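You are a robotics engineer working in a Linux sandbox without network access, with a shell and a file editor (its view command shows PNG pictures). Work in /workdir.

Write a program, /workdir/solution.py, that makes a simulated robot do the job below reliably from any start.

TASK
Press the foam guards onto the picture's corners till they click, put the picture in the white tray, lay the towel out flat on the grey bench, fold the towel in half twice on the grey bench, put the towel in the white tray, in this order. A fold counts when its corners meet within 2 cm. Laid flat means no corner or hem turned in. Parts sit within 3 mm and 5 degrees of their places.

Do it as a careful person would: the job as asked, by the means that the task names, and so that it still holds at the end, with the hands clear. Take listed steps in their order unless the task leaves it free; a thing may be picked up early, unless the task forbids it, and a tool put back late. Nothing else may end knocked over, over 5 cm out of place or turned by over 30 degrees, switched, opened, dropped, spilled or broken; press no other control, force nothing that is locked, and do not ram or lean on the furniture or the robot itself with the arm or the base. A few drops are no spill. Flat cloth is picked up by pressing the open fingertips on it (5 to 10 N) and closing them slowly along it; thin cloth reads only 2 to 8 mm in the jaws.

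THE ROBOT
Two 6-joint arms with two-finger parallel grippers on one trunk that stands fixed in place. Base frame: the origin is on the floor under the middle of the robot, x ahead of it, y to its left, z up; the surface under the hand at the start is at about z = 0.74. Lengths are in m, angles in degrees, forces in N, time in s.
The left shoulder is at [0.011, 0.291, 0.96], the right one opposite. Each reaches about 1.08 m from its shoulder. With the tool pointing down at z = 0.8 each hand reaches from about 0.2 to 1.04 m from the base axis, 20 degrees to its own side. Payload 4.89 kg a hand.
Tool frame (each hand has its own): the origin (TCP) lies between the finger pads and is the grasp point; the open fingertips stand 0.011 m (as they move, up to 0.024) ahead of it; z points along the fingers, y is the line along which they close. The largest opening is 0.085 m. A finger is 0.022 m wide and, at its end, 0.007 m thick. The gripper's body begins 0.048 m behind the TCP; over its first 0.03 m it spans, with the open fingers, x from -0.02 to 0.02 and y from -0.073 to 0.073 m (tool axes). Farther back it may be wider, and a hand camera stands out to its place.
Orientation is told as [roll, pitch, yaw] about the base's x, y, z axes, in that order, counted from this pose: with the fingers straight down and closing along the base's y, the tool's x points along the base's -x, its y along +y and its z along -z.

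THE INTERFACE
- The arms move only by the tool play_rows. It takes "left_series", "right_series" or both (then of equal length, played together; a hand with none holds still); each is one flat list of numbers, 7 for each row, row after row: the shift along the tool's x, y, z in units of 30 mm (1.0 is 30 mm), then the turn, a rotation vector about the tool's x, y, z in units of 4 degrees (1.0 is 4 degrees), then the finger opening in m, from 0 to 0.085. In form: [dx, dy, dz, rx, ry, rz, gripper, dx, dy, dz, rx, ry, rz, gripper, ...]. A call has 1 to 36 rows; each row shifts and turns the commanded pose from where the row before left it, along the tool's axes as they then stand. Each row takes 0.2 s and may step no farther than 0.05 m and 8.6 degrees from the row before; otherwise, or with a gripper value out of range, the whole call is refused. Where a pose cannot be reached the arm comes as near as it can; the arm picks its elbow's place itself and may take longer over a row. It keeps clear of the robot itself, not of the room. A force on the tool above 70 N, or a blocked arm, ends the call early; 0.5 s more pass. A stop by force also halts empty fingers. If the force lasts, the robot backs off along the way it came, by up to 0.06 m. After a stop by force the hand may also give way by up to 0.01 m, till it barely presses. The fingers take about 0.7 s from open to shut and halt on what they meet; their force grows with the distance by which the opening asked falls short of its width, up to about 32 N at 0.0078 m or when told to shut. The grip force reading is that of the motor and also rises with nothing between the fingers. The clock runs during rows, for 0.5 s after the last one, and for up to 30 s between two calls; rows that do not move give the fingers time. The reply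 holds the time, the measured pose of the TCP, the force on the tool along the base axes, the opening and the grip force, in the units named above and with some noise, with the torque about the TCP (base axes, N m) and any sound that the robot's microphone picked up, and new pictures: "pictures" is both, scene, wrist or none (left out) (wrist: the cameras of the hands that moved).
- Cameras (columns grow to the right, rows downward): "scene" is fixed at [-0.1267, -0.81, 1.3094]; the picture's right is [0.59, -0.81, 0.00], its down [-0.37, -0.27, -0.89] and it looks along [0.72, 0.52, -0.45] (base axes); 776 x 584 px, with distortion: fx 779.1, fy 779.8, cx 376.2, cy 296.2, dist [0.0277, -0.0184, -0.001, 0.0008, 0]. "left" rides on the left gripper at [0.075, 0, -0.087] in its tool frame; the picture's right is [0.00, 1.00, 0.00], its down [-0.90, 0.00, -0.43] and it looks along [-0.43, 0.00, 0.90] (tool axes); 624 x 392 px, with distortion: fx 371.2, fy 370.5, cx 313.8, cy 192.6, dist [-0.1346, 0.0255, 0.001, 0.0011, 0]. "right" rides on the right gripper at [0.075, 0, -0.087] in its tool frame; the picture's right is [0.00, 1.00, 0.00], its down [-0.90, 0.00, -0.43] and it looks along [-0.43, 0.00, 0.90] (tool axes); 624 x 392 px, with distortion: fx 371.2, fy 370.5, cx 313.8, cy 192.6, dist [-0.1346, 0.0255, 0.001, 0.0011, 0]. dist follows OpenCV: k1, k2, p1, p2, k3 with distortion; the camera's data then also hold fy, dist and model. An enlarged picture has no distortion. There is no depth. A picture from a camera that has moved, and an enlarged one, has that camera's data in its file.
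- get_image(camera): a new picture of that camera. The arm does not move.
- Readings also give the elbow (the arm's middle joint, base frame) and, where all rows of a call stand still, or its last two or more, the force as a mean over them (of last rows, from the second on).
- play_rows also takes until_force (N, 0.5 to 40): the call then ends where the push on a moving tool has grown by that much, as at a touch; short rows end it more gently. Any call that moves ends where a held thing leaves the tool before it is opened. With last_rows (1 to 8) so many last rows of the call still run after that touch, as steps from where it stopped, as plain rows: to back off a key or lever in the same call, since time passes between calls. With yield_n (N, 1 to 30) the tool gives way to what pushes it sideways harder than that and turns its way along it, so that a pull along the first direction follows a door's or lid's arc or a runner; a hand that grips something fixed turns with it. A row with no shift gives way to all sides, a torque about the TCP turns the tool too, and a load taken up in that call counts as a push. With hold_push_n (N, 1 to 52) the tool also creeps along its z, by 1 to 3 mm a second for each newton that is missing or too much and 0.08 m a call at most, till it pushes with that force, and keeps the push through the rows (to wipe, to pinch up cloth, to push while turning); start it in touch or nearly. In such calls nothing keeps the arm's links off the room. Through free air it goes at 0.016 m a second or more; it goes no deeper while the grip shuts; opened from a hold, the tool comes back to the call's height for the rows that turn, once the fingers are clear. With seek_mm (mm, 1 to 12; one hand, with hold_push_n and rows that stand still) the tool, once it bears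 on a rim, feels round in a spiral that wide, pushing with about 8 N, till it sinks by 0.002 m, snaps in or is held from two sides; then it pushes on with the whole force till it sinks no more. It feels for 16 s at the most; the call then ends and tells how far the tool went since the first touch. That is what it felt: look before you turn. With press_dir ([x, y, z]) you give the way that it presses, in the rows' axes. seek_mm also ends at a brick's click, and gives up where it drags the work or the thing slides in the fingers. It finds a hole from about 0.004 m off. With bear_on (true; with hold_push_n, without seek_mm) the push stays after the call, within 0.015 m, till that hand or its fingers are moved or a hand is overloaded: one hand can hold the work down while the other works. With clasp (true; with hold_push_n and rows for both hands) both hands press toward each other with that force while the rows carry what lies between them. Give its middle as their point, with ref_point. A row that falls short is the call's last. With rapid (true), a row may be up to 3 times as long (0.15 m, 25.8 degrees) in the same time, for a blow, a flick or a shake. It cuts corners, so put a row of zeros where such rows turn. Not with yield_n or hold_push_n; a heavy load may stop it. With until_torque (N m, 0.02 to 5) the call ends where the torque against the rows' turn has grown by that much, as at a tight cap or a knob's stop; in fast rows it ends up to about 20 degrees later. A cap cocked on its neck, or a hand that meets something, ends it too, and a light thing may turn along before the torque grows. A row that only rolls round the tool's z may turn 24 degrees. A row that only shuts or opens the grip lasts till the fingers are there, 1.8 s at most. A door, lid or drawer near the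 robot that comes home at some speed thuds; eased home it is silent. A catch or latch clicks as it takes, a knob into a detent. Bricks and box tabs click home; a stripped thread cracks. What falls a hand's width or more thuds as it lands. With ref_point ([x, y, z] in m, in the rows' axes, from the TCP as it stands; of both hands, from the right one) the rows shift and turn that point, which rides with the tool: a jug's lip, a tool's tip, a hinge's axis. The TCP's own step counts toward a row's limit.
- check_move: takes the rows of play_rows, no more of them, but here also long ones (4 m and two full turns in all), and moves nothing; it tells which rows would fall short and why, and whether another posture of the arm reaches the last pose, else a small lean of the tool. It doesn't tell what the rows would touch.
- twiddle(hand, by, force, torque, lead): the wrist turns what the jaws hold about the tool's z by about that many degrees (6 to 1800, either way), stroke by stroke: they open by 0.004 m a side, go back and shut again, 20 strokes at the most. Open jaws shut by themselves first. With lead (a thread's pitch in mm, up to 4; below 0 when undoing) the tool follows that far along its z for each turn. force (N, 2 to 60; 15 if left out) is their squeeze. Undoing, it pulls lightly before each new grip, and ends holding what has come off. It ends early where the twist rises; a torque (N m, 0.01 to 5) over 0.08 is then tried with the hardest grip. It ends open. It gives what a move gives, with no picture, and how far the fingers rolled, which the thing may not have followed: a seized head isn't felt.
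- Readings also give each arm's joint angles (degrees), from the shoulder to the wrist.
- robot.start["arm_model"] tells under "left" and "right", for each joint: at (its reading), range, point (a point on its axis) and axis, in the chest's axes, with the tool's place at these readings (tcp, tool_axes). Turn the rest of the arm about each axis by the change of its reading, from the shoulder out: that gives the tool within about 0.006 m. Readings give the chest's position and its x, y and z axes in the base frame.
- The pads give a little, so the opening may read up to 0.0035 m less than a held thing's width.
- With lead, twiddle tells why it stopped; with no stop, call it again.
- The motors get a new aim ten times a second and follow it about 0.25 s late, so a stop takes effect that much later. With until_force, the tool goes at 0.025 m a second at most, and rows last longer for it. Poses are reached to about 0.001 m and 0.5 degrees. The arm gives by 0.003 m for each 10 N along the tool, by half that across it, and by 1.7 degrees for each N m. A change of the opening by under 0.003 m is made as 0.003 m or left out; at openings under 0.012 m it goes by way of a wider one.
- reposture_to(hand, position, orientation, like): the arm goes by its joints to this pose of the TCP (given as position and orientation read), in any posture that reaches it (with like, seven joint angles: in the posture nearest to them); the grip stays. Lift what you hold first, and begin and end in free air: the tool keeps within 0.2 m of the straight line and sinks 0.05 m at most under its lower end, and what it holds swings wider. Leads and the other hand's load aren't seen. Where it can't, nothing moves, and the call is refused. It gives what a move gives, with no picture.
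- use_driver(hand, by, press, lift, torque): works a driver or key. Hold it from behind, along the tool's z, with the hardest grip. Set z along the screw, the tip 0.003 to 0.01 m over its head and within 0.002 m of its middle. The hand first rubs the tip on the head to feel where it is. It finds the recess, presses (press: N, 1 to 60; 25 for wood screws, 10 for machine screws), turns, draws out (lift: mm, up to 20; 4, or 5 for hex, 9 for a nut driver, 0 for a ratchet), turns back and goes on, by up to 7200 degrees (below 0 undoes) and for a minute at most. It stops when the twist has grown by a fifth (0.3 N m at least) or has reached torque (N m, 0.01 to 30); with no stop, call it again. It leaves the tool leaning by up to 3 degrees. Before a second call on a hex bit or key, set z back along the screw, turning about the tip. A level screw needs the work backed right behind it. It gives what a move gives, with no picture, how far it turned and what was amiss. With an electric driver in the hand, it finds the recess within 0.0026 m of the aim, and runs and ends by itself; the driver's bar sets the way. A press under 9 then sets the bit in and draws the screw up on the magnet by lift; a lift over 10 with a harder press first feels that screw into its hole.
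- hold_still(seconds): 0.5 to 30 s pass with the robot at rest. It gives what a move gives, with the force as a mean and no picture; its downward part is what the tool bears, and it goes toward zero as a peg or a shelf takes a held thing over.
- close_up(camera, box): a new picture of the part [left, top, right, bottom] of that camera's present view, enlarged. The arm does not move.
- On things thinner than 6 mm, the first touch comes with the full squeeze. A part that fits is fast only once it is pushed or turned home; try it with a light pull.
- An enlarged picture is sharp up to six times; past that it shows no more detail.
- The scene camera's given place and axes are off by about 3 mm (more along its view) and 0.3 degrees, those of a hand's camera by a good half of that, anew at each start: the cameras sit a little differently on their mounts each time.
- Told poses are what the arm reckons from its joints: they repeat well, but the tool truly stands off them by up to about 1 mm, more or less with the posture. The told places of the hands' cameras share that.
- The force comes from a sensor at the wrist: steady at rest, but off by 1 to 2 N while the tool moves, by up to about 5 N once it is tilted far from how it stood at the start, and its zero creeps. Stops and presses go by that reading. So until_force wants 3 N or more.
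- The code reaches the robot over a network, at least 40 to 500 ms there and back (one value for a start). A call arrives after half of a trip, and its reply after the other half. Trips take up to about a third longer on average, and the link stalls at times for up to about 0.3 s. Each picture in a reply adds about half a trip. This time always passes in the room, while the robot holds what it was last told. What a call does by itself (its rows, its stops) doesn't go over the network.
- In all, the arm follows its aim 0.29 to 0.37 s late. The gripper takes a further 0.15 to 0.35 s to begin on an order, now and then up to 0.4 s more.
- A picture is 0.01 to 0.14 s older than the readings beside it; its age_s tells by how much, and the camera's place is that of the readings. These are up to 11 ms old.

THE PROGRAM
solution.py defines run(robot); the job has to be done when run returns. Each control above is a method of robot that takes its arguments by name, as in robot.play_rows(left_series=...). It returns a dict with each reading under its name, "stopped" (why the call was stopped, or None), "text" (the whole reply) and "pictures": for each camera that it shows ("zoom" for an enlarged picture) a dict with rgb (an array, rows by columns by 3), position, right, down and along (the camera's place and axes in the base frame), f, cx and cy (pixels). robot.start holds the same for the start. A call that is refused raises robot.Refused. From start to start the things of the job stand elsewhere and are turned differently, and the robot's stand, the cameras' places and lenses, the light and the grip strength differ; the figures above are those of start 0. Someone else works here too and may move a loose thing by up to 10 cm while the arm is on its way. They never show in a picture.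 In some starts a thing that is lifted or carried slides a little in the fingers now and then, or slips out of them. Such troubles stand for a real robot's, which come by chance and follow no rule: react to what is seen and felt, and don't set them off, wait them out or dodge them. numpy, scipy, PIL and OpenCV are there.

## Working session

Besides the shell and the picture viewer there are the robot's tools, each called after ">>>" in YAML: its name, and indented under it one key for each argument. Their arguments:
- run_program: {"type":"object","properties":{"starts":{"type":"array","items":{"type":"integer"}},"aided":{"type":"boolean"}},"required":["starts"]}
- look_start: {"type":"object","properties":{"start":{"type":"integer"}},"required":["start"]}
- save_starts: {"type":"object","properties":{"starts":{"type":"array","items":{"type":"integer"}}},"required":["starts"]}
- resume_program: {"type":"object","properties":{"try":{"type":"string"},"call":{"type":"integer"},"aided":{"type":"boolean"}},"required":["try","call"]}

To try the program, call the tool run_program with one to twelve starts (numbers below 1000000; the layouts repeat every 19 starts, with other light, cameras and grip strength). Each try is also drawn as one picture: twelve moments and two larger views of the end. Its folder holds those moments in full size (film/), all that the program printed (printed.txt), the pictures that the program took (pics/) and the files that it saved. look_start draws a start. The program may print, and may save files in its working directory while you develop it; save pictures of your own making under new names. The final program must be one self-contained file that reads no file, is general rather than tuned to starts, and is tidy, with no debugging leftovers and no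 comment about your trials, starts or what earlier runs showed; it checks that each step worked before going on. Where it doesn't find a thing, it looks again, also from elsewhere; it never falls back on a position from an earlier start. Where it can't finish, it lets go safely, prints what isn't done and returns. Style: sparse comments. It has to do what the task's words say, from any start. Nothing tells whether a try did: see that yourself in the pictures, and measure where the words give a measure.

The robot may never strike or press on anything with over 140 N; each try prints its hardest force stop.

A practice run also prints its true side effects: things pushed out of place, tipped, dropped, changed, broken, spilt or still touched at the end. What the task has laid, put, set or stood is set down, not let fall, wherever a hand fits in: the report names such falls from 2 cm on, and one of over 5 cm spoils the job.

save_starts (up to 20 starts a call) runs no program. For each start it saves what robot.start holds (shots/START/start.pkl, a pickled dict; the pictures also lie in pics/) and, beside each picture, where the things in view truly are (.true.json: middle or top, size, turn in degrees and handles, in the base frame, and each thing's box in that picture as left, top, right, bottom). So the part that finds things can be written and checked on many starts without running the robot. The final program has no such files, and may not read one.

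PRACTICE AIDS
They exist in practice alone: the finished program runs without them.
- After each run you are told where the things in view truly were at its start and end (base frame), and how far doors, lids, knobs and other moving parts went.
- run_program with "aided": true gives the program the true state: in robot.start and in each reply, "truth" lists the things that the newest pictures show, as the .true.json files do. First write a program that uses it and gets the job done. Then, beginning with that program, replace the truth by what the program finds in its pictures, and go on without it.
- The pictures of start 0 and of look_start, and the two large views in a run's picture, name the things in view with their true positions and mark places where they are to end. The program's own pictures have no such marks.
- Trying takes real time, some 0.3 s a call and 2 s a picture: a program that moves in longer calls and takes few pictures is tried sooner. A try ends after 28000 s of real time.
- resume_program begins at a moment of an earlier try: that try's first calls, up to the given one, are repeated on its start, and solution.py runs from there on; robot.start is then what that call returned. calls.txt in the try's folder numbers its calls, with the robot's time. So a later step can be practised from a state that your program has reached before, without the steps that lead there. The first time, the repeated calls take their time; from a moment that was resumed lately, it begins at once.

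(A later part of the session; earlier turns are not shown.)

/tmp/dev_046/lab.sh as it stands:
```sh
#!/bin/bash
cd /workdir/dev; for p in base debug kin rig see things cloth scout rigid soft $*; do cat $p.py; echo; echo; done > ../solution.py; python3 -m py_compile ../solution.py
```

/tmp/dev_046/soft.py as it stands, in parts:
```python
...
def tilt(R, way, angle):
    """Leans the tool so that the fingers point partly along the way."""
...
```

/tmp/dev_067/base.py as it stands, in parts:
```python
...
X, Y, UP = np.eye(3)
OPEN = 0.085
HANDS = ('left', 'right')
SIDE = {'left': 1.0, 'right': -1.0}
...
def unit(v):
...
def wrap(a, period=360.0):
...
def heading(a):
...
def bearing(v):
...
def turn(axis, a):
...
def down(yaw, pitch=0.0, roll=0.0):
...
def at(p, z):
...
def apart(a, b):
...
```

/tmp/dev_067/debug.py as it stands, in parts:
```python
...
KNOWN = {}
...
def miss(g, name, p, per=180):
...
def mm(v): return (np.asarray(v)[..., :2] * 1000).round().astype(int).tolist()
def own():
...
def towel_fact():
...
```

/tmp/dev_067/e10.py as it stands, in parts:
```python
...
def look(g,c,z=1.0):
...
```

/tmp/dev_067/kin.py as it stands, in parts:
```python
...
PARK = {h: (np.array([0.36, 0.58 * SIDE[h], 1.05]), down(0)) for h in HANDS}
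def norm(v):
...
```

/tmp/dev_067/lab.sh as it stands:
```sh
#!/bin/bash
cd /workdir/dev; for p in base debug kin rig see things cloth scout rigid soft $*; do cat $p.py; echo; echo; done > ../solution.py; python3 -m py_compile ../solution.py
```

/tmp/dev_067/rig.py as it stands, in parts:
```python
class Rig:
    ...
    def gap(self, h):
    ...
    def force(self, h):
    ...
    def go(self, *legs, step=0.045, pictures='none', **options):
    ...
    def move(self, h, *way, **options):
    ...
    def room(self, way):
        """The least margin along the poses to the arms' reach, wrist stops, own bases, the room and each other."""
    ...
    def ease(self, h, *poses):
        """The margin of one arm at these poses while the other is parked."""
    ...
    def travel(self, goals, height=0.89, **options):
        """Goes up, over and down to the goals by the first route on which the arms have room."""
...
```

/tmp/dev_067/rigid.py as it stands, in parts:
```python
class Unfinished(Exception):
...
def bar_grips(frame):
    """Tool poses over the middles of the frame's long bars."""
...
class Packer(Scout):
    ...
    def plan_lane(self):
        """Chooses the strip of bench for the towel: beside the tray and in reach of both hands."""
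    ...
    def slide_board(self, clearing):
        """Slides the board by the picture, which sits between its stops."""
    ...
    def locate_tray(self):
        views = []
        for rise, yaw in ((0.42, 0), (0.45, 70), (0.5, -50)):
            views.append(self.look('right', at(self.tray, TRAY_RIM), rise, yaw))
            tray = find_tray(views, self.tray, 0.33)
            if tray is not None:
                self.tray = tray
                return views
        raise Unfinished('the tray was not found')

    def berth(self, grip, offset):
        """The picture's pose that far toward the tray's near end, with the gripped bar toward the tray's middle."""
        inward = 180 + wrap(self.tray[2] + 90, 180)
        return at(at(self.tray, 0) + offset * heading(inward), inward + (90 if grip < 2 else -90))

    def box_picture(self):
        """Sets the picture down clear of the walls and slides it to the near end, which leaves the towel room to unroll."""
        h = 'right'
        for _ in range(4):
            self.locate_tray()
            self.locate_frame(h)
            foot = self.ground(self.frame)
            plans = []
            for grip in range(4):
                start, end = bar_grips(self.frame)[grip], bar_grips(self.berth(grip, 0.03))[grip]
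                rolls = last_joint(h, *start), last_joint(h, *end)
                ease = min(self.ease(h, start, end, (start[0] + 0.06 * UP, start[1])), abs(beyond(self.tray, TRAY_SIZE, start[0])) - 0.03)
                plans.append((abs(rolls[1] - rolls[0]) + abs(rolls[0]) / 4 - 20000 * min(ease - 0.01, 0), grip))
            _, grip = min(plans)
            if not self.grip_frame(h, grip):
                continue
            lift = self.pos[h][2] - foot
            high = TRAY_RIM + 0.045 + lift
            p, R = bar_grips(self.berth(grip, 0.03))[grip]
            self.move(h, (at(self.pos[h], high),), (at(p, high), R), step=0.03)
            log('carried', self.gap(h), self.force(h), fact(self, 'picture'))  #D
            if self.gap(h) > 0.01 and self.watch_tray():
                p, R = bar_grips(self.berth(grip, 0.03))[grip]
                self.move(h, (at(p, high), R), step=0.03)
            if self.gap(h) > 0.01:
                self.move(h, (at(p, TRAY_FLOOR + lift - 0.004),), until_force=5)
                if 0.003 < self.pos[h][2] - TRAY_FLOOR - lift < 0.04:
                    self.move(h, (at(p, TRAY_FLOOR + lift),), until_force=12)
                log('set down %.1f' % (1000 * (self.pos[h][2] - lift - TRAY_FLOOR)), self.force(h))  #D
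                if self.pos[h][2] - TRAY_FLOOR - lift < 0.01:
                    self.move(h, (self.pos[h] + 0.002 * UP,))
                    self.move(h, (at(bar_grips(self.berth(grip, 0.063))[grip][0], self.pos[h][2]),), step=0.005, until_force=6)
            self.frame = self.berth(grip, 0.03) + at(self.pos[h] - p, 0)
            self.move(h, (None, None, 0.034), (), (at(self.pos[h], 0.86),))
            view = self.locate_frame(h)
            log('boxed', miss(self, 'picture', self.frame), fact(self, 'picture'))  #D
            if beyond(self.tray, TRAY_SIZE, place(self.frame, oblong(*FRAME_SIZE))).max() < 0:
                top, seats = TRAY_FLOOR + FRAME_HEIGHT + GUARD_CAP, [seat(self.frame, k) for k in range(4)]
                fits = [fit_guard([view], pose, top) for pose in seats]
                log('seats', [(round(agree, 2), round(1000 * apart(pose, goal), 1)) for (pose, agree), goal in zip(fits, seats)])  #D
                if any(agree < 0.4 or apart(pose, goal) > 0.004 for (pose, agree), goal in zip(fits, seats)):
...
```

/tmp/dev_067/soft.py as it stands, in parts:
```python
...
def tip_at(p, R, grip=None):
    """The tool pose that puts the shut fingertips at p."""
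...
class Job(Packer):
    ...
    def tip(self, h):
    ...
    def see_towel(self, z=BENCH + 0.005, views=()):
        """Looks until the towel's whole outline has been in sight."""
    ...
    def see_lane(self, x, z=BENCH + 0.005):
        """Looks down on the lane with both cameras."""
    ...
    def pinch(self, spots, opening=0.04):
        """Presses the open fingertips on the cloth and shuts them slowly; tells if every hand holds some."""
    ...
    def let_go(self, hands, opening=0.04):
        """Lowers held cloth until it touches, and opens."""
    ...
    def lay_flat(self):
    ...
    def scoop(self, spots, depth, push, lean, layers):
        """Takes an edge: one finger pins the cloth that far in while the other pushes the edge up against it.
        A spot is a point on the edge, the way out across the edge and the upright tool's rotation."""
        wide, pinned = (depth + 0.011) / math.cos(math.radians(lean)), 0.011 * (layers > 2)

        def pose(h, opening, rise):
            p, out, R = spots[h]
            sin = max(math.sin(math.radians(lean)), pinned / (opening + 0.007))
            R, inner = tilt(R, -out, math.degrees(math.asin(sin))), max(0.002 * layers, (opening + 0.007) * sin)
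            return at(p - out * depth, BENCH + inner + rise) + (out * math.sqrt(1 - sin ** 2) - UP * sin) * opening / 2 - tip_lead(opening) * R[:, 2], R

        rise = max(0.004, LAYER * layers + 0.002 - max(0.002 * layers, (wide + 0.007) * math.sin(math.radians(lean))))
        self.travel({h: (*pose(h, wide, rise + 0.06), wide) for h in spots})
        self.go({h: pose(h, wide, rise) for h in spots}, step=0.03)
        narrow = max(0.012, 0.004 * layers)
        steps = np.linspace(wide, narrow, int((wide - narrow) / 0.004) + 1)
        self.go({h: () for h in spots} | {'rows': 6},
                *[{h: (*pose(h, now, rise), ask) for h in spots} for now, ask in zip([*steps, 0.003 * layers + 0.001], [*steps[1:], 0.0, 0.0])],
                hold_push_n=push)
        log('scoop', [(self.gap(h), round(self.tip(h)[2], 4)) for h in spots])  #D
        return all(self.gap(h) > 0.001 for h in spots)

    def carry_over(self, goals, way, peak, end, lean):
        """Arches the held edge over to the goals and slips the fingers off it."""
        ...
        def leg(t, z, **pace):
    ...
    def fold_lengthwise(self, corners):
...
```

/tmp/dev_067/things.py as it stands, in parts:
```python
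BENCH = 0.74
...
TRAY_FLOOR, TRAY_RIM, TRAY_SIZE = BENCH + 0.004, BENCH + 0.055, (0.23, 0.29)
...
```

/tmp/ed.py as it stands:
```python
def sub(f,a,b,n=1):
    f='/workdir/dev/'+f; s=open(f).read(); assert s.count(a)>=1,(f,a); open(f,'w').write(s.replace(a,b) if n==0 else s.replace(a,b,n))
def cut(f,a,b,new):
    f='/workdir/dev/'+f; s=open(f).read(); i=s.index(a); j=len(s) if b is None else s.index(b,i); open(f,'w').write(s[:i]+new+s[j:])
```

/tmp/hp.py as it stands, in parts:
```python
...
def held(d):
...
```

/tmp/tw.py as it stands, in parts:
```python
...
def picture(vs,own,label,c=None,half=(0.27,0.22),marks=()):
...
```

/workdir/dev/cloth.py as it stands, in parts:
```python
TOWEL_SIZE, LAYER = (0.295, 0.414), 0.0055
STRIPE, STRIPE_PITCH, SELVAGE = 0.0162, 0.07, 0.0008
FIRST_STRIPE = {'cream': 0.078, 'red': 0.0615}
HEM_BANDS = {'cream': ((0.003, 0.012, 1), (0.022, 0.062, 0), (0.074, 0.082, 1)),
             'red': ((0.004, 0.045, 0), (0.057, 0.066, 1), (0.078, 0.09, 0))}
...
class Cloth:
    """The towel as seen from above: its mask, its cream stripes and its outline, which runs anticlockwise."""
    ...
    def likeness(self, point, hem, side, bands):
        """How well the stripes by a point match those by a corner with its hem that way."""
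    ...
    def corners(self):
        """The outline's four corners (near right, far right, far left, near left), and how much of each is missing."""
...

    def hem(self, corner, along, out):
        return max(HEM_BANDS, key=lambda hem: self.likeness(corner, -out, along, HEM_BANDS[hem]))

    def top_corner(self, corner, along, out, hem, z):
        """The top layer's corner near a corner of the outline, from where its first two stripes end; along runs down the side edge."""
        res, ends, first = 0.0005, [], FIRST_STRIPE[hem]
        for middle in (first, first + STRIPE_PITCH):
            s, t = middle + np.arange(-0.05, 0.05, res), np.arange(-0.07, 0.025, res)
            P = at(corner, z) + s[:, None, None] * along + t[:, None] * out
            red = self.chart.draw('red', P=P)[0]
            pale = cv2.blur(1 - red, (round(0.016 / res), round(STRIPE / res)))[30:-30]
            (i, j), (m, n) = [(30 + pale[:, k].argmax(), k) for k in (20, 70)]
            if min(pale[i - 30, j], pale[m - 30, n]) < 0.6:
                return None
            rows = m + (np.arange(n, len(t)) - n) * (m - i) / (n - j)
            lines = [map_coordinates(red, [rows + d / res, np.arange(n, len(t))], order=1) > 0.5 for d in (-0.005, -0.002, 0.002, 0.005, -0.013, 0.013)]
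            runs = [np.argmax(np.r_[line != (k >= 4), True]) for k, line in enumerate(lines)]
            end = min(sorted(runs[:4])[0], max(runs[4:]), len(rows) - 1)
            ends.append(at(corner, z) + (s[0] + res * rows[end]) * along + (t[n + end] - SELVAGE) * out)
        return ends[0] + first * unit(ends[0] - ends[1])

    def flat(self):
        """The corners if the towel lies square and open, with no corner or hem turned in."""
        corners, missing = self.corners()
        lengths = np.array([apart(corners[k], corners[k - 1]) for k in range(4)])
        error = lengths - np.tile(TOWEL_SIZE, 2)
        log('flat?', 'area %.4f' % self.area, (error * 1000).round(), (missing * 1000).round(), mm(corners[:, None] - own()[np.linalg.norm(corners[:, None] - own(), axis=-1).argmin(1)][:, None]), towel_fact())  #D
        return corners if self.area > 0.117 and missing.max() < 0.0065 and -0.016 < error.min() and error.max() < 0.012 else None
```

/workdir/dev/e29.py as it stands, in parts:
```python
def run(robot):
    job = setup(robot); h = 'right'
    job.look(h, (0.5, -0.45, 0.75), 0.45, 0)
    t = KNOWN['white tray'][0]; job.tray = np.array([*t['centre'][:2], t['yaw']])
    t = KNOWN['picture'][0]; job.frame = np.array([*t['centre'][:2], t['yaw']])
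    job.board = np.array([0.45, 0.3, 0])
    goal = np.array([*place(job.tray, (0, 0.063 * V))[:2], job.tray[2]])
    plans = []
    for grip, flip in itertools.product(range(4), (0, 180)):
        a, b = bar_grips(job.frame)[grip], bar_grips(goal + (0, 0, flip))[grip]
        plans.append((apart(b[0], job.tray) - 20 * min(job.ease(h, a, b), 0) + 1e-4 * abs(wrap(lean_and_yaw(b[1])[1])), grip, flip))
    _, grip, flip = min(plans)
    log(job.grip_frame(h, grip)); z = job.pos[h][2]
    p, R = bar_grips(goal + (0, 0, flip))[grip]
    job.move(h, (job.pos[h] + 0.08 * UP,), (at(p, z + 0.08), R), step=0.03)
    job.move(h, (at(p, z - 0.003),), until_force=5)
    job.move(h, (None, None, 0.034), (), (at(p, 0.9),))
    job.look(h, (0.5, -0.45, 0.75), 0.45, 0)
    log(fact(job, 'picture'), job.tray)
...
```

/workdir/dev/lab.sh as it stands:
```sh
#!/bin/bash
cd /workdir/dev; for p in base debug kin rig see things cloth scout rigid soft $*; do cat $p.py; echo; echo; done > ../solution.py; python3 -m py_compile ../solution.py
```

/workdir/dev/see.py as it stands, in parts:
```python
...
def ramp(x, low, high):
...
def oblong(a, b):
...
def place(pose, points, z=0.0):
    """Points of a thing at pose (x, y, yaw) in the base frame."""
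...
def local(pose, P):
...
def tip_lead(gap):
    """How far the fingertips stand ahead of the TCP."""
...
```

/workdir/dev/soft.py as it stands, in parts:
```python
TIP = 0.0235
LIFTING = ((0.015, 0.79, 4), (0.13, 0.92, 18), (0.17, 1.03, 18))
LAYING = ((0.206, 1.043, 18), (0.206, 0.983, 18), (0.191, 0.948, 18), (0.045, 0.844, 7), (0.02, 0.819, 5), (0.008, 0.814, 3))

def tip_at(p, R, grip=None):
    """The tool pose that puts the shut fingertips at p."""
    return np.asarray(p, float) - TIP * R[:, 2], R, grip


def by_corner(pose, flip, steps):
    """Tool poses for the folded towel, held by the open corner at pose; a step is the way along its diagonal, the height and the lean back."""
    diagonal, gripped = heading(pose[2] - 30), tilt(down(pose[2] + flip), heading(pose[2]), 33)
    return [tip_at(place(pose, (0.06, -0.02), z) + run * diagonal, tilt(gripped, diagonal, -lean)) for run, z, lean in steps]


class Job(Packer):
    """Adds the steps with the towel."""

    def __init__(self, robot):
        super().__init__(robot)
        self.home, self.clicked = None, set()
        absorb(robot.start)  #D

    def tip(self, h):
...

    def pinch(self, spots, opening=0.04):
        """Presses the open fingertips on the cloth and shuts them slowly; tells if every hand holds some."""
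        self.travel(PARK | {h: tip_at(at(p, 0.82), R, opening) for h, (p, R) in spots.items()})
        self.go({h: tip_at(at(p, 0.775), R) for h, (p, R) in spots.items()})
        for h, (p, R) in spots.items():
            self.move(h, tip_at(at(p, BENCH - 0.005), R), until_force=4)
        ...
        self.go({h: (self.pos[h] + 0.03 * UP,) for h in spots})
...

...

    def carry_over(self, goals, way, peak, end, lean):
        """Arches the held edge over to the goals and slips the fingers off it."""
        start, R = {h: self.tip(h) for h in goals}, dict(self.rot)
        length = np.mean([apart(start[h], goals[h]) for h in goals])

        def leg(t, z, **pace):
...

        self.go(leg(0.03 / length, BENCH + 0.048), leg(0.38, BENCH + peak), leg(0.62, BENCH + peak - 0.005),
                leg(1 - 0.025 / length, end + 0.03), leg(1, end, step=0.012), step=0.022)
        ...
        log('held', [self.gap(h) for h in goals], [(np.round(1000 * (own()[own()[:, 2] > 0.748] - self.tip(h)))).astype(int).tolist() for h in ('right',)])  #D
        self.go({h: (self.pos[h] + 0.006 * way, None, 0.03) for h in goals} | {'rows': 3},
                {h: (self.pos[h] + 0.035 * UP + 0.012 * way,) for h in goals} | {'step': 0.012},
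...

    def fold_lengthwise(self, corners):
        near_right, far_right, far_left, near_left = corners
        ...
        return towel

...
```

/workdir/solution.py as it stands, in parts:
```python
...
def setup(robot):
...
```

```bash
cd /workdir; cp -r dev /tmp/dev_071; cat >> dev/debug.py <<'E'
def note(tag, **v):
    v = {k: np.asarray(x).tolist() if x is not None else None for k, x in v.items()}
    with open('data.jsonl', 'a') as f: f.write(json.dumps(dict(v, tag=tag, t=KNOWN['t'], own=own().tolist(), pic=KNOWN.get('n', 0))) + '\n')
def ids(corners): KNOWN['ids'] = [int(np.linalg.norm(own() - corners[k], axis=1).argmin()) for k in (3, 2, 1, 0)]; return KNOWN['ids']
def rel(yaw):
    C = own()[KNOWN.get('ids', [0, 1, 2, 3])]; return 'SPREAD %.0f' % (1000 * max(apart(a, b) for a in C for b in C)), mm((C[1:] - C[0]) @ turn(UP, yaw))
E
python3 - <<'E'
exec(open('/tmp/ed.py').read())
sub('cloth.py',"FIRST_STRIPE = {'cream': 0.078, 'red': 0.0615}","FIRST_STRIPE = {'cream': 0.074, 'red': 0.0595}")
cut('cloth.py',"    def hem(self","    def top_corner",'''    def hems(self, corners):
        """The colours of the flat towel's near and far hem."""
        along = unit(corners[1] - corners[0])
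        left = np.cross(UP, along)
        ways = ((left, along), (left, -along), (-left, -along), (-left, along))
        return max(itertools.permutations(HEM_BANDS), key=lambda hems: sum(
            self.likeness(corner, *way, HEM_BANDS[hem]) for corner, way, hem in zip(corners, ways, hems + hems[::-1])))

''')
sub('cloth.py',"return ends[0] + first * unit(ends[0] - ends[1])","return ends[0] + first * unit(unit(ends[0] - ends[1]) - 2 * along)")
cut('soft.py',"LIFTING =","def tip_at",'''FOLDED = (0.207, 0.148)
SETTING = ((0, 0.86, 25, 0.0), (0, 0.795, 25, 0.0), (0.006, 0.776, 25, 0.0))
LEAVING = ((0.022, 0.778, 25, 0.045), (0.032, 0.794, 25, 0.045), (0.045, 0.86, 25, 0.045))


''')
cut('soft.py',"def by_corner","class Job",'''def astride(pose, flips, half, wider, z, lean, grip):
    """Both hands' poses at the middles of the folded towel's long sides, their fingertips that far from its axis."""
    left = heading(pose[2] + 90)
    return {h: tip_at(at(pose, z) + SIDE[h] * (half + wider) * left, tilt(down(pose[2] + flip), -SIDE[h] * left, lean), grip)
            for h, flip in zip(HANDS, flips)}


''')
sub('soft.py',"self.home, self.clicked = None, set()","self.home, self.tray_home, self.clicked = None, None, set()")
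sub('soft.py','''    def pinch(self, spots, opening=0.04):''','''    def pinch(self, spots, opening=0.04, top=0.775):''')
sub('soft.py','''tip_at(at(p, 0.82), R, opening) for h, (p, R) in spots.items()})
        self.go({h: tip_at(at(p, 0.775), R)''','''tip_at(at(p, top + 0.045), R, opening) for h, (p, R) in spots.items()})
        self.go({h: tip_at(at(p, top), R)''')
sub('soft.py',"                return corners\n        raise Unfinished('the towel does not lie flat')","                return corners, towel.hems(corners)\n        raise Unfinished('the towel does not lie flat')")
sub('soft.py','''    def carry_over(self, goals, way, peak, end, lean):
        """Arches the held edge over to the goals and slips the fingers off it."""
        start, R = {h: self.tip(h) for h in goals}, dict(self.rot)
        length = np.mean([apart(start[h], goals[h]) for h in goals])
''','''    def carry_over(self, goals, way, peak, end, lean, bite=lambda h: 0):
        """Arches the held edge over to the goals, less what bite tells at the top, and slips the fingers off it."""
        start, R, goals = {h: self.tip(h) for h in goals}, dict(self.rot), dict(goals)
        length = np.mean([apart(start[h], goals[h]) for h in goals])
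        note('took', tips=[start[h] for h in HANDS], gaps=[self.gap(h) for h in HANDS])  #D
''')
cut('soft.py',"        self.go(leg(0.03 / length","        self.go({h: (self.pos[h] + 0.006 * way",'''        self.go(leg(0.03 / length, BENCH + 0.048), leg(0.38, BENCH + peak), leg(0.62, BENCH + peak - 0.005), step=0.022)
        mid = [self.gap(h) for h in HANDS]  #D
        goals = {h: goal - bite(h) * way for h, goal in goals.items()}
        self.go(leg(1 - 0.025 / length, end + 0.03), leg(1, end, step=0.012), step=0.022)
        self.go({h: () for h in goals}, pictures='wrist')  #D
        note('held', tips=[self.tip(h) for h in HANDS], mid=mid, gaps=[self.gap(h) for h in HANDS])  #D
''')
cut('soft.py',"    def fold_lengthwise",None,'''    def fold_lengthwise(self, corners, hem):
        """Folds the far hem onto the near one; gives the lower and upper corner on each side if they meet."""
        near_right, far_right, far_left, near_left = corners
        note('flat', corners=corners, ids=ids(corners), hem=hem)  #D
        edge, left = unit(far_left - far_right), unit(near_left - near_right)
        out, way = np.cross(edge, UP), np.cross(UP, left)
        spots = {h: (p - SIDE[h] * 0.02 * edge, out, down(bearing(out) - 90 * SIDE[h])) for h, p in zip(HANDS, (far_left, far_right))}
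        self.scoop(spots, 0.037, 7, 2, 1)
        self.carry_over({'left': near_left - 0.018 * left - 0.029 * way, 'right': near_right + 0.028 * left - 0.029 * way}, way, 0.133, 0.755, 0)
        towel = self.see_lane(self.near + 0.1, BENCH + 0.008)
        outline, pairs = towel.corners()[0], {}
        for h, k in zip(HANDS, (3, 0)):
            upper = towel.top_corner(outline[k], -way, SIDE[h] * left, hem, BENCH + 0.011)
            pairs[h] = upper if upper is None else (hidden_corner(corners[k] + 0.004 * way, outline[k], upper, way, SIDE[h] * left), upper)
            note('F1' + h, outline=outline, upper=upper, lower=None if upper is None else pairs[h][0])  #D
        log('FOLD1', mm(own()[KNOWN['ids'][1]] - own()[KNOWN['ids'][0]]), mm(own()[KNOWN['ids'][2]] - own()[KNOWN['ids'][3]]), 'seen', [p if p is None else mm(p[1] - p[0]) for p in pairs.values()])  #D
        if all(pair is not None and apart(*pair) < 0.02 for pair in pairs.values()):
            return pairs

    def fold_across(self, pairs, hem):
        """Folds the right side onto the left one; gives the towel's outline if all corners meet."""
        outline = self.towel.corners()[0]
        near_left, near_right = (np.mean(pairs[h], 0) for h in HANDS)
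        way = unit(near_left - near_right)
        along = np.cross(way, UP)
        back = {'left': 0.178, 'right': 0.024}
        side = {h: outline[k] + (outline[j] - outline[k]) * ((p - outline[k]) @ along + back[hand]) / apart(outline[j], outline[k])
                for h, hand, p, k, j in (((hand, 0), hand, near_right, 0, 1) for hand in HANDS)}
        self.scoop({h: (side[h, 0], -way, tilt(down(bearing(along)), -along * SIDE[h], 9)) for h in HANDS}, 0.033, 8, 9, 2)
        short = {'left': 0.022, 'right': 0.010}
        self.carry_over({h: near_left + along * (back[h] + 0.001) - short[h] * way for h in HANDS}, way, 0.098, 0.764, 39,
                        lambda h: 0.012 * ramp(self.gap(h), 0.0048, 0.006) * (h == 'right'))
        self.towel.centre = near_left + 0.1 * along - 0.07 * way
        towel = self.see_towel(BENCH + 0.012)
        outline = towel.corners()[0]
        upper = towel.top_corner(outline[3], along, way, hem, BENCH + 0.023)
        note('F2', outline=outline, upper=upper, near_left=near_left, near_right=near_right, area=towel.area)  #D
        log('FOLD2', *rel(bearing(along)), 'seen', upper if upper is None else mm(upper - pairs['left'][0]), towel_fact())  #D
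        if upper is not None and apart(upper, near_left) < 0.025:
            return outline

    def plan_carry(self, pose, half):
        """The least slide of the tray after which both hands reach into it, and which way round each hand is held."""
        plans = []
        for flips in itertools.product((0, 180), repeat=2):
            def margin(pose, steps):
                legs = [astride(pose, flips, half, *step) for step in steps]
                return self.room({h: [leg[h] for leg in legs] for h in HANDS})

            start = margin(pose, ((0.02, 0.745, 12, 0), (0, 0.745, 33, 0), SETTING[0]))
            for shift in np.arange(0, 0.3, 0.01):
                end = margin(self.nest() + shift * Y, SETTING + LEAVING)
                plans.append((shift + 0.03 * (shift > 0) - 30 * min(start, end - 0.008, 0) + 1e-5 * sum(flips), shift, flips))
                if end >= 0.008:
                    break
        log('carry plan', min(plans))  #D
        return min(plans)[1:]

    def nest(self):
        """The folded towel's pose in the tray."""
        yaw = wrap(self.tray[2] + 90, 180)
        return at(self.tray - NEST * heading(yaw), yaw)

    def box_towel(self, outline):
        """Carries the folded towel level between both hands and lays it on the picture."""
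        near_right, far_right, far_left, near_left = outline
        pose = at(outline.mean(0), bearing(far_left + far_right - near_left - near_right))
        left = heading(pose[2] + 90)
        self.locate_tray()
        shift, flips = self.plan_carry(pose, 0.035)
        if shift:
            self.slide_tray(self.tray + shift * Y)
        middles = {'left': (near_left + far_left) / 2, 'right': (near_right + far_right) / 2}
        spots = {h: (middles[h] - GRIP_X[h] * heading(pose[2]), SIDE[h] * left, down(pose[2] + flip)) for h, flip in zip(HANDS, flips)}
        self.scoop(spots, DEPTH, 8, 12, 4)
        tips = [self.tip(h) for h in HANDS]
        pose, half = at(np.mean(tips, 0), pose[2]), (tips[0] - tips[1]) @ left / 2 - SQUEEZE
        note('gripped', tips=tips, gaps=[self.gap(h) for h in HANDS], pose=pose)  #D
        goal = self.nest() - GRIP_X['left'] * heading(self.nest()[2])
        self.go(astride(pose, flips, half, 0, 0.77, 33, 0.0), astride(pose, flips, half, *SETTING[0]), step=0.015)
        self.go(*[astride(pose + t * (goal - pose), flips, half, *SETTING[0]) for t in np.linspace(0, 1, 5)[1:]], {h: () for h in HANDS}, step=0.025, pictures='wrist')
        note('over', gaps=[self.gap(h) for h in HANDS], goal=goal)  #D
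        self.go(*[astride(goal, flips, half, *step) for step in SETTING[1:]], {h: () for h in HANDS}, step=0.012)
        forces = [self.force(h) for h in HANDS]  #D
        self.go(*[astride(goal, flips, half, *step) | {'rows': 4} for step in LEAVING], step=0.012)
        self.travel({'left': (*PARK['left'], OPEN)})
        view = self.look('right', at(self.tray, 0.78), 0.32, goal[2])
        note('boxed', goal=goal, forces=forces)  #D
        log('BOXED', *rel(goal[2]), 'c', mm(local(goal, own()[KNOWN['ids'][0]])), np.round(forces).tolist(), towel_fact())  #D
        return view

    def unbox(self, view):
        """Draws the towel out of the tray onto the lane by its top layer."""
        h = 'right'
        for inset in (0.03, 0.045, 0.06):
            towel = Cloth([view], self.tray, 0.25, TRAY_RIM)
            if not towel.found:
                return
            corner = towel.corners()[0][3]
            spot = corner + inset * math.sqrt(2) * unit(towel.centre - corner)
            if self.pinch({h: (spot, down(self.nest()[2]))}, top=0.825):
                x = self.shelf_free
                self.move(h, (at(self.pos[h], 1.0),), tip_at((x, self.lane - 0.1, 1.22), down(0)), tip_at((x, self.lane + 0.12, 1.22), down(0)),
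                          tip_at((x, self.lane + 0.15, 1.05), down(0)), tip_at((x, self.lane - 0.1, 0.8), down(0)), step=0.03)
                self.let_go([h])
                self.towel.centre = np.array([x, self.lane, BENCH])
                return
            self.move(h, (None, None, 0.04), (at(self.pos[h], 0.88),))
            view = self.look(h, at(self.tray, 0.78), 0.32)
        raise Unfinished('the towel could not be taken out of the tray again')
''')
sub('soft.py',"class Job(Packer):",'''def hidden_corner(guess, outline, upper, *outward):
    """A lower layer's corner: on the outline where it shows beyond the upper one, else at the guess but no farther out."""
    return outline + sum(n * min((guess - outline) @ n, 0) for n in outward if (outline - upper) @ n < 0.004)


NEST, DEPTH, SQUEEZE, GRIP_X = 0.004, 0.036, 0.006, {'left': 0.008, 'right': 0.008}


class Job(Packer):''')
sub('soft.py','''        side = {h: outline[k] + (outline[j] - outline[k]) * ((p - outline[k]) @ along + back[hand]) / apart(outline[j], outline[k])
                for h, hand, p, k, j in (((hand, 0), hand, near_right, 0, 1) for hand in HANDS)}
        self.scoop({h: (side[h, 0], -way,''','''        edge = unit(outline[1] - outline[0])
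        self.scoop({h: (outline[0] + edge * ((near_right - outline[0]) @ along + back[h]), -way,''')
cut('rigid.py',"    def berth(","    def box_picture",'''    def slide_tray(self, goal):
        """Slides the tray by the middle of a long wall."""
        h = 'right'

        def wall(pose, side, flip):
            return place(pose, (side * (TRAY_SIZE[0] / 2 - 0.002), 0), TRAY_RIM - 0.002), down(pose[2] + flip)

        self.tray_home = self.tray if self.tray_home is None else self.tray_home
        for _ in range(4):
            goal = at(goal, self.tray[2] + wrap(goal[2] - self.tray[2], 180))
            if apart(self.tray, goal) < 0.008 and abs(goal[2] - self.tray[2]) < 6:
                return
            grip = max(itertools.product((1, -1), (90, -90)), key=lambda grip: min(
                self.ease(h, wall(self.tray, *grip), wall(goal, *grip)), 0.01) - 0.001 * wall(self.tray, *grip)[0][1] - 1e-6 * abs(wrap(self.tray[2] + grip[1])))
            p, R = wall(self.tray, *grip)
            self.travel({h: (p + 0.035 * UP, R, 0.03)})
            self.move(h, (p,), until_force=5)
            if not self.cut:
                self.move(h, (None, None, 0.0))
                log('wall', self.gap(h), self.force(h))  #D
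                if 0.0005 < self.gap(h) < 0.01:
                    self.move(h, wall(goal, *grip), step=0.012)
                    log('slid', self.force(h))  #D
                    self.tray = goal
            self.move(h, (None, None, 0.03), (), (at(self.pos[h], 0.87),))
            self.locate_tray()
            log('tray', mm(self.tray - goal), miss(self, 'white tray', self.tray))  #D
        raise Unfinished('the tray could not be slid')

    def berth(self, flip):
        """The picture's pose in the middle of the tray."""
        return self.tray + (90 + flip) * UP

''')
sub('rigid.py','"""Sets the picture down clear of the walls and slides it to the near end, which leaves the towel room to unroll."""','"""Sets the picture down in the middle of the tray, where it will bear the towel."""')
sub('rigid.py',"""            for grip in range(4):
                start, end = bar_grips(self.frame)[grip], bar_grips(self.berth(grip, 0.03))[grip]""","""            for grip, flip in itertools.product(range(4), (0, 180)):
                start, end = bar_grips(self.frame)[grip], bar_grips(self.berth(flip))[grip]""")
sub('rigid.py',"min(ease - 0.01, 0), grip))\n            _, grip = min(plans)","min(ease - 0.01, 0), grip, flip))\n            _, grip, flip = min(plans)")
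sub('rigid.py',"""                if self.pos[h][2] - TRAY_FLOOR - lift < 0.01:
                    self.move(h, (self.pos[h] + 0.002 * UP,))
                    self.move(h, (at(bar_grips(self.berth(grip, 0.063))[grip][0], self.pos[h][2]),), step=0.005, until_force=6)
""","")
sub('rigid.py',"self.berth(grip, 0.03)","self.berth(flip)",0)
sub('rigid.py',"""            if tray is not None:
                self.tray = tray
                return views""","""            if tray is not None:
                self.tray = at(tray, self.tray[2] + wrap(tray[2] - self.tray[2], 180))
                return views""")
E
cat > dev/e40.py <<'E'
import traceback
def run(robot):
    job = Job(robot)
    def attempt(*steps):
        try:
            for step in steps: step()
        except Unfinished as e: log('FAIL', e); print('FAIL', e)
        except Exception: log('CRASH', traceback.format_exc()[-600:]); print('CRASH')
    def towel():
        for n in range(V[0]):
            if KNOWN['t'] > V[1]: break
            corners, (near, far) = job.lay_flat()
            pairs = job.fold_lengthwise(corners, far)
            outline = pairs and job.fold_across(pairs, near)
            if outline is None: continue
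            view = job.box_towel(outline)
            if job.tray_home is not None: job.slide_tray(job.tray_home)
            if n < V[0] - 1 and KNOWN['t'] < V[1] - 30:
                job.unbox(job.look('right', at(job.tray, 0.78), 0.32, 0))
    attempt(job.survey, job.fit_guards, lambda: job.slide_board(True), job.box_picture, towel)
    attempt(job.restore_board)
    job.travel(PARK, pictures='both')
V = (2, 900)
E
dev/lab.sh e40; python3 - <<'E'
exec(open('/tmp/an.py').read())
# offline plan check
class R: start={h+k:v for h in HANDS for k,v in (('_position',[0.5,0.3*SIDE[h],1]),('_orientation',[0,0,0]))}|{'t':0}
log=lambda *a: None
for tray,front in (((0.565,-0.541,-4),0.37),((0.612,-0.447,17),0.42),((0.474,-0.424,-21),0.27),((0.516,-0.661,-4),0.32),((0.384,-0.571,5),0.22),((0.473,-0.414,28),0.27),((0.398,-0.476,-2),0.22),((0.478,-0.543,22),0.27),((0.476,-0.569,-17),0.27),((0.545,-0.604,2),0.37)):
    j=Job(R); j.front=front; j.tray=np.array(tray)+(0,0,-90); j.plan_lane()
    pose=np.array([j.near+0.1,j.lane+0.074,2]); s,f=j.plan_carry(pose,0.035)
    m=lambda pose,steps: round(j.room({h:[astride(pose,f,0.035,*st)[h] for st in steps] for h in HANDS}),3)
    print(tray,'lane %.3f'%j.lane,round(s,2),f,m(pose,((0.02,0.745,12,0),(0,0.745,33,0),SETTING[0])),m(j.nest()+s*Y,SETTING+LEAVING),'gap %.3f'%(j.lane-place(j.tray+s*Y,oblong(*TRAY_SIZE))[:,1].max()))
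E
```

```text
(0.565, -0.541, -4) lane -0.090 0.07 (0, 0) 0.009 0.009 gap 0.256
(0.612, -0.447, 17) lane -0.046 0.0 (0, 0) 0.009 0.009 gap 0.248
(0.474, -0.424, -21) lane -0.037 0.0 (0, 0) 0.009 0.009 gap 0.228
(0.516, -0.661, -4) lane -0.094 0.16 (0, 0) 0.009 0.009 gap 0.282
(0.384, -0.571, 5) lane -0.094 0.0 (0, 0) 0.009 0.009 gap 0.349
(0.473, -0.414, 28) lane -0.016 0.0 (0, 0) 0.009 0.009 gap 0.228
(0.398, -0.476, -2) lane -0.094 0.0 (0, 0) 0.009 0.009 gap 0.262
(0.478, -0.543, 22) lane -0.094 0.0 (0, 0) 0.009 0.007 gap 0.288
(0.476, -0.569, -17) lane -0.094 0.07 (0, 0) 0.009 0.009 gap 0.252
(0.545, -0.604, 2) lane -0.090 0.11 (0, 0) 0.009 0.009 gap 0.284
```

```bash
cd /workdir; cat > dev/e41.py <<'E'
exec_src = None
def run(robot):
    job = setup(robot); KNOWN['scene'] = job.last['pictures']['scene']
    job.look('right', (0.55, -0.45, 0.75), 0.45, 0)
    t = KNOWN['white tray'][0]; job.tray = np.array([*t['centre'][:2], t['yaw']])
    job.front = KNOWN['grey bench'][0]['top'][0] - 0.4; job.plan_lane(); job.towel = namedtuple('T', 'centre')(np.array([job.near + 0.1, job.lane + 0.07, 0.75]))
    outline = job.see_towel(BENCH + 0.012).corners()[0]; KNOWN['ids'] = np.argsort(own()[:, 2]).tolist()
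    job.slide_tray(job.tray + 0.05 * Y)
    view = job.box_towel(outline)
    job.slide_tray(job.tray_home)
    job.unbox(job.look('right', at(job.tray, 0.78), 0.32, 0))
    corners, (near, far) = job.lay_flat()
    pairs = job.fold_lengthwise(corners, far)
    outline = pairs and job.fold_across(pairs, near)
E
dev/lab.sh e21 e41; python3 -m pyflakes solution.py 2>/dev/null | head
```

```text
(no output)
```

>>> resume_program:
  try: "067_start25"
  call: 144
  aided: true

```text
start 25: the program ran to its end; ended at 776 s after 77 calls; force stops 0; side effects: none; picture: runs/072_start25/film.png
truly, at the start (base frame, m): corner guard middle [0.568, 0.107, 0.763], turned -18.0 degrees; corner guard middle [0.591, 0.18, 0.763], turned -18.0 degrees; corner guard middle [0.663, 0.077, 0.763], turned -18.0 degrees; corner guard middle [0.687, 0.149, 0.763], turned -18.0 degrees; picture middle [0.678, 0.286, 0.764], turned -18.0 degrees; white tray top [0.483, -0.477, 0.744], turned -90.0 degrees; towel middle [0.454, -0.053, 0.762], its own corners [[0.417, -0.078, 0.743], [0.511, -0.146, 0.743], [0.489, 0.087, 0.743], [0.315, -0.033, 0.743]], 26% lying open; grey bench top [0.72, -0.12, 0.74], turned -90.0 degrees; picture board middle [0.654, 0.212, 0.749], turned -18.0 degrees; white tray middle [0.483, -0.477, 0.767], turned -90.0 degrees
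truly, at the end (base frame, m): corner guard middle [0.468, -0.542, 0.763], turned 90.0 degrees; corner guard middle [0.374, -0.542, 0.763], turned 0.0 degrees; corner guard middle [0.468, -0.408, 0.763], turned 180.0 degrees; corner guard middle [0.375, -0.408, 0.763], turned -90.0 degrees; picture middle [0.421, -0.475, 0.754], turned 90.0 degrees; towel middle [0.495, -0.011, 0.752], its own corners [[0.394, 0.058, 0.75], [0.395, 0.063, 0.756], [0.393, 0.049, 0.762], [0.392, 0.055, 0.745]], 27% lying open; grey bench top [0.72, -0.12, 0.74], turned -90.0 degrees; picture board middle [0.506, 0.301, 0.749], turned -17.0 degrees
```

```bash
cd /workdir; cut -c1-200 runs/072_start25/log.txt; cat runs/072_start25/printed.txt | tail -5
```

```text
 537.6 wall 0.0032 [ 0.   0.4 -0.1]
 539.5 slid [ 0.3  0.1 -0.2]
 544.1 tray [-1, 1] (-1.1 0.4 0.1)
 546.8 carry plan (0.0, 0.0, (0, 0))
 558.1 scoop [(0.008, 0.748), (0.0088, 0.7481)]
 579.8 BOXED SPREAD 22 [[4, 9], [11, 19], [9, 3]] c [-92, 48] [[0.0, -0.0, 5.0], [4.0, 5.0, 16.0]] open 0.23 top 0.804
 586.1 wall 0.0027 [ 2.  -1.   1.6]
 588.0 slid [0.7 1.9 0.2]
 592.4 tray [1, 1] (-1.0 -0.3 -0.4)
 612.3 pinch [(0.0061, [-32, 12], 3)]
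 634.0 edge 1.49 True [[520, 41], [585, -221]] [14, 18] of 12 best 1.49
 650.4 pinch [(0.008, [-14, -12], 0), (0.0063, [-7, -11], 3)]
 656.9 taut 0.271 [0.0076, 0.0063]
 673.4 flat? area 0.1048 [  56. -131.   82. -114.] [4. 1. 3. 7.] [[[-1, -3]], [[1, -1]], [[5, 31]], [[-2, 57]]] open 0.84 top 0.760
 673.4 edge 0.35 True [[389, -241], [620, -267]] [81, 79] of 8 best 0.35
 696.6 pinch [(0.0067, [-12, -11], 3), (0.004, [5, -12], 2)]
 699.9   ! 56 right hand out of reach, approached as far as the arm can: row 7 (row 7: the arm would meet the other arm; short by 0.008 m and 5.0 degrees)
 707.6 taut 0.192 [0.0057, 0.0036]
 726.4 flat? area 0.1245 [ 7. -2.  4. -2.] [2. 1. 1. 3.] [[[0, -2]], [[1, -1]], [[2, 0]], [[3, 2]]] open 1.00 top 0.748
 736.3 scoop [(0.004, 0.7411), (0.004, 0.7413)]
 748.6 FOLD1 [5, 3] [4, 9] seen [[-1, -10], [1, 7]]
 761.7 scoop [(0.0092, 0.7434), (0.0048, 0.7448)]
 775.6 FOLD2 SPREAD 14 [[2, 3], [3, 8], [1, -6]] seen [-3, -6] open 0.27 top 0.778
```

```bash
cd /workdir; python3 - <<'E'
exec(open('/tmp/ed.py').read())
sub('soft.py',"NEST, DEPTH, SQUEEZE, GRIP_X = 0.004, 0.036, 0.006, {'left': 0.008, 'right': 0.008}","P = dict(nest=0.004, dl=0.036, dr=0.042, squeeze=0.004, x=0.008, wider=0.006)")
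sub('soft.py',"NEST *","P['nest'] *")
sub('soft.py',"middles[h] - GRIP_X[h] * heading(pose[2]), SIDE","middles[h] - P['x'] * heading(pose[2]), SIDE")
sub('soft.py',"GRIP_X['left']","P['x']")
sub('soft.py',"self.scoop(spots, DEPTH, 8, 12, 4)","self.scoop(spots, {'left': P['dl'], 'right': P['dr']}, 8, 12, 4)")
sub('soft.py',"- SQUEEZE","- P['squeeze']")
sub('soft.py',"note('boxed', goal=goal, forces=forces)","note('boxed', goal=goal, forces=forces, **P)")
sub('soft.py',"0.033, 8, 9, 2)","dict.fromkeys(HANDS, 0.033), 8, 9, 2)")
sub('soft.py',"self.scoop(spots, 0.037, 7, 2, 1)","self.scoop(spots, dict.fromkeys(HANDS, 0.037), 7, 2, 1)")
cut('soft.py',"        wide, pinned =","        log('scoop'",'''        wide, pinned = {h: (depth[h] + 0.011) / math.cos(math.radians(lean)) for h in spots}, 0.011 * (layers > 2)

        def pose(h, opening, rise):
            p, out, R = spots[h]
            sin = max(math.sin(math.radians(lean)), pinned / (opening + 0.007))
            R, inner = tilt(R, -out, math.degrees(math.asin(sin))), max(0.002 * layers, (opening + 0.007) * sin)
            return at(p - out * depth[h], BENCH + inner + rise) + (out * math.sqrt(1 - sin ** 2) - UP * sin) * opening / 2 - tip_lead(opening) * R[:, 2], R

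        rise = max(0.004, LAYER * layers + 0.002 - max(0.002 * layers, (min(wide.values()) + 0.007) * math.sin(math.radians(lean))))
        self.travel({h: (*pose(h, wide[h], rise + 0.06), wide[h]) for h in spots})
        self.go({h: pose(h, wide[h], rise) for h in spots}, step=0.03)
        narrow = max(0.012, 0.004 * layers)
        count = int((max(wide.values()) - narrow) / 0.004) + 1
        steps = {h: [*np.linspace(wide[h], narrow, count), 0.003 * layers + 0.001] for h in spots}
        self.go({h: () for h in spots} | {'rows': 6},
                *[{h: (*pose(h, steps[h][k], rise), steps[h][k + 1] if k < count - 1 else 0.0) for h in spots} for k in range(count + 1)],
                hold_push_n=push)
''')
sub('soft.py',"        tips = [self.tip(h) for h in HANDS]\n","        self.go({h: () for h in HANDS}, pictures='wrist')  #D\n        tips = [self.tip(h) for h in HANDS]\n")
sub('e40.py',"            view = job.box_towel(outline)","""            rng = np.random.default_rng(int(KNOWN['t'] * 1000))
            P.update(nest=rng.choice((-0.006, 0.008)), dl=rng.choice((0.028, 0.04)), dr=rng.choice((0.04, 0.048)), squeeze=rng.choice((-0.003, 0.005)), x=rng.choice((-0.01, 0.008, 0.025)))
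            view = job.box_towel(outline)""")
sub('e40.py',"V = (2, 900)","V = (4, 1000)")
E
dev/lab.sh e40
```

```text
(no output)
```

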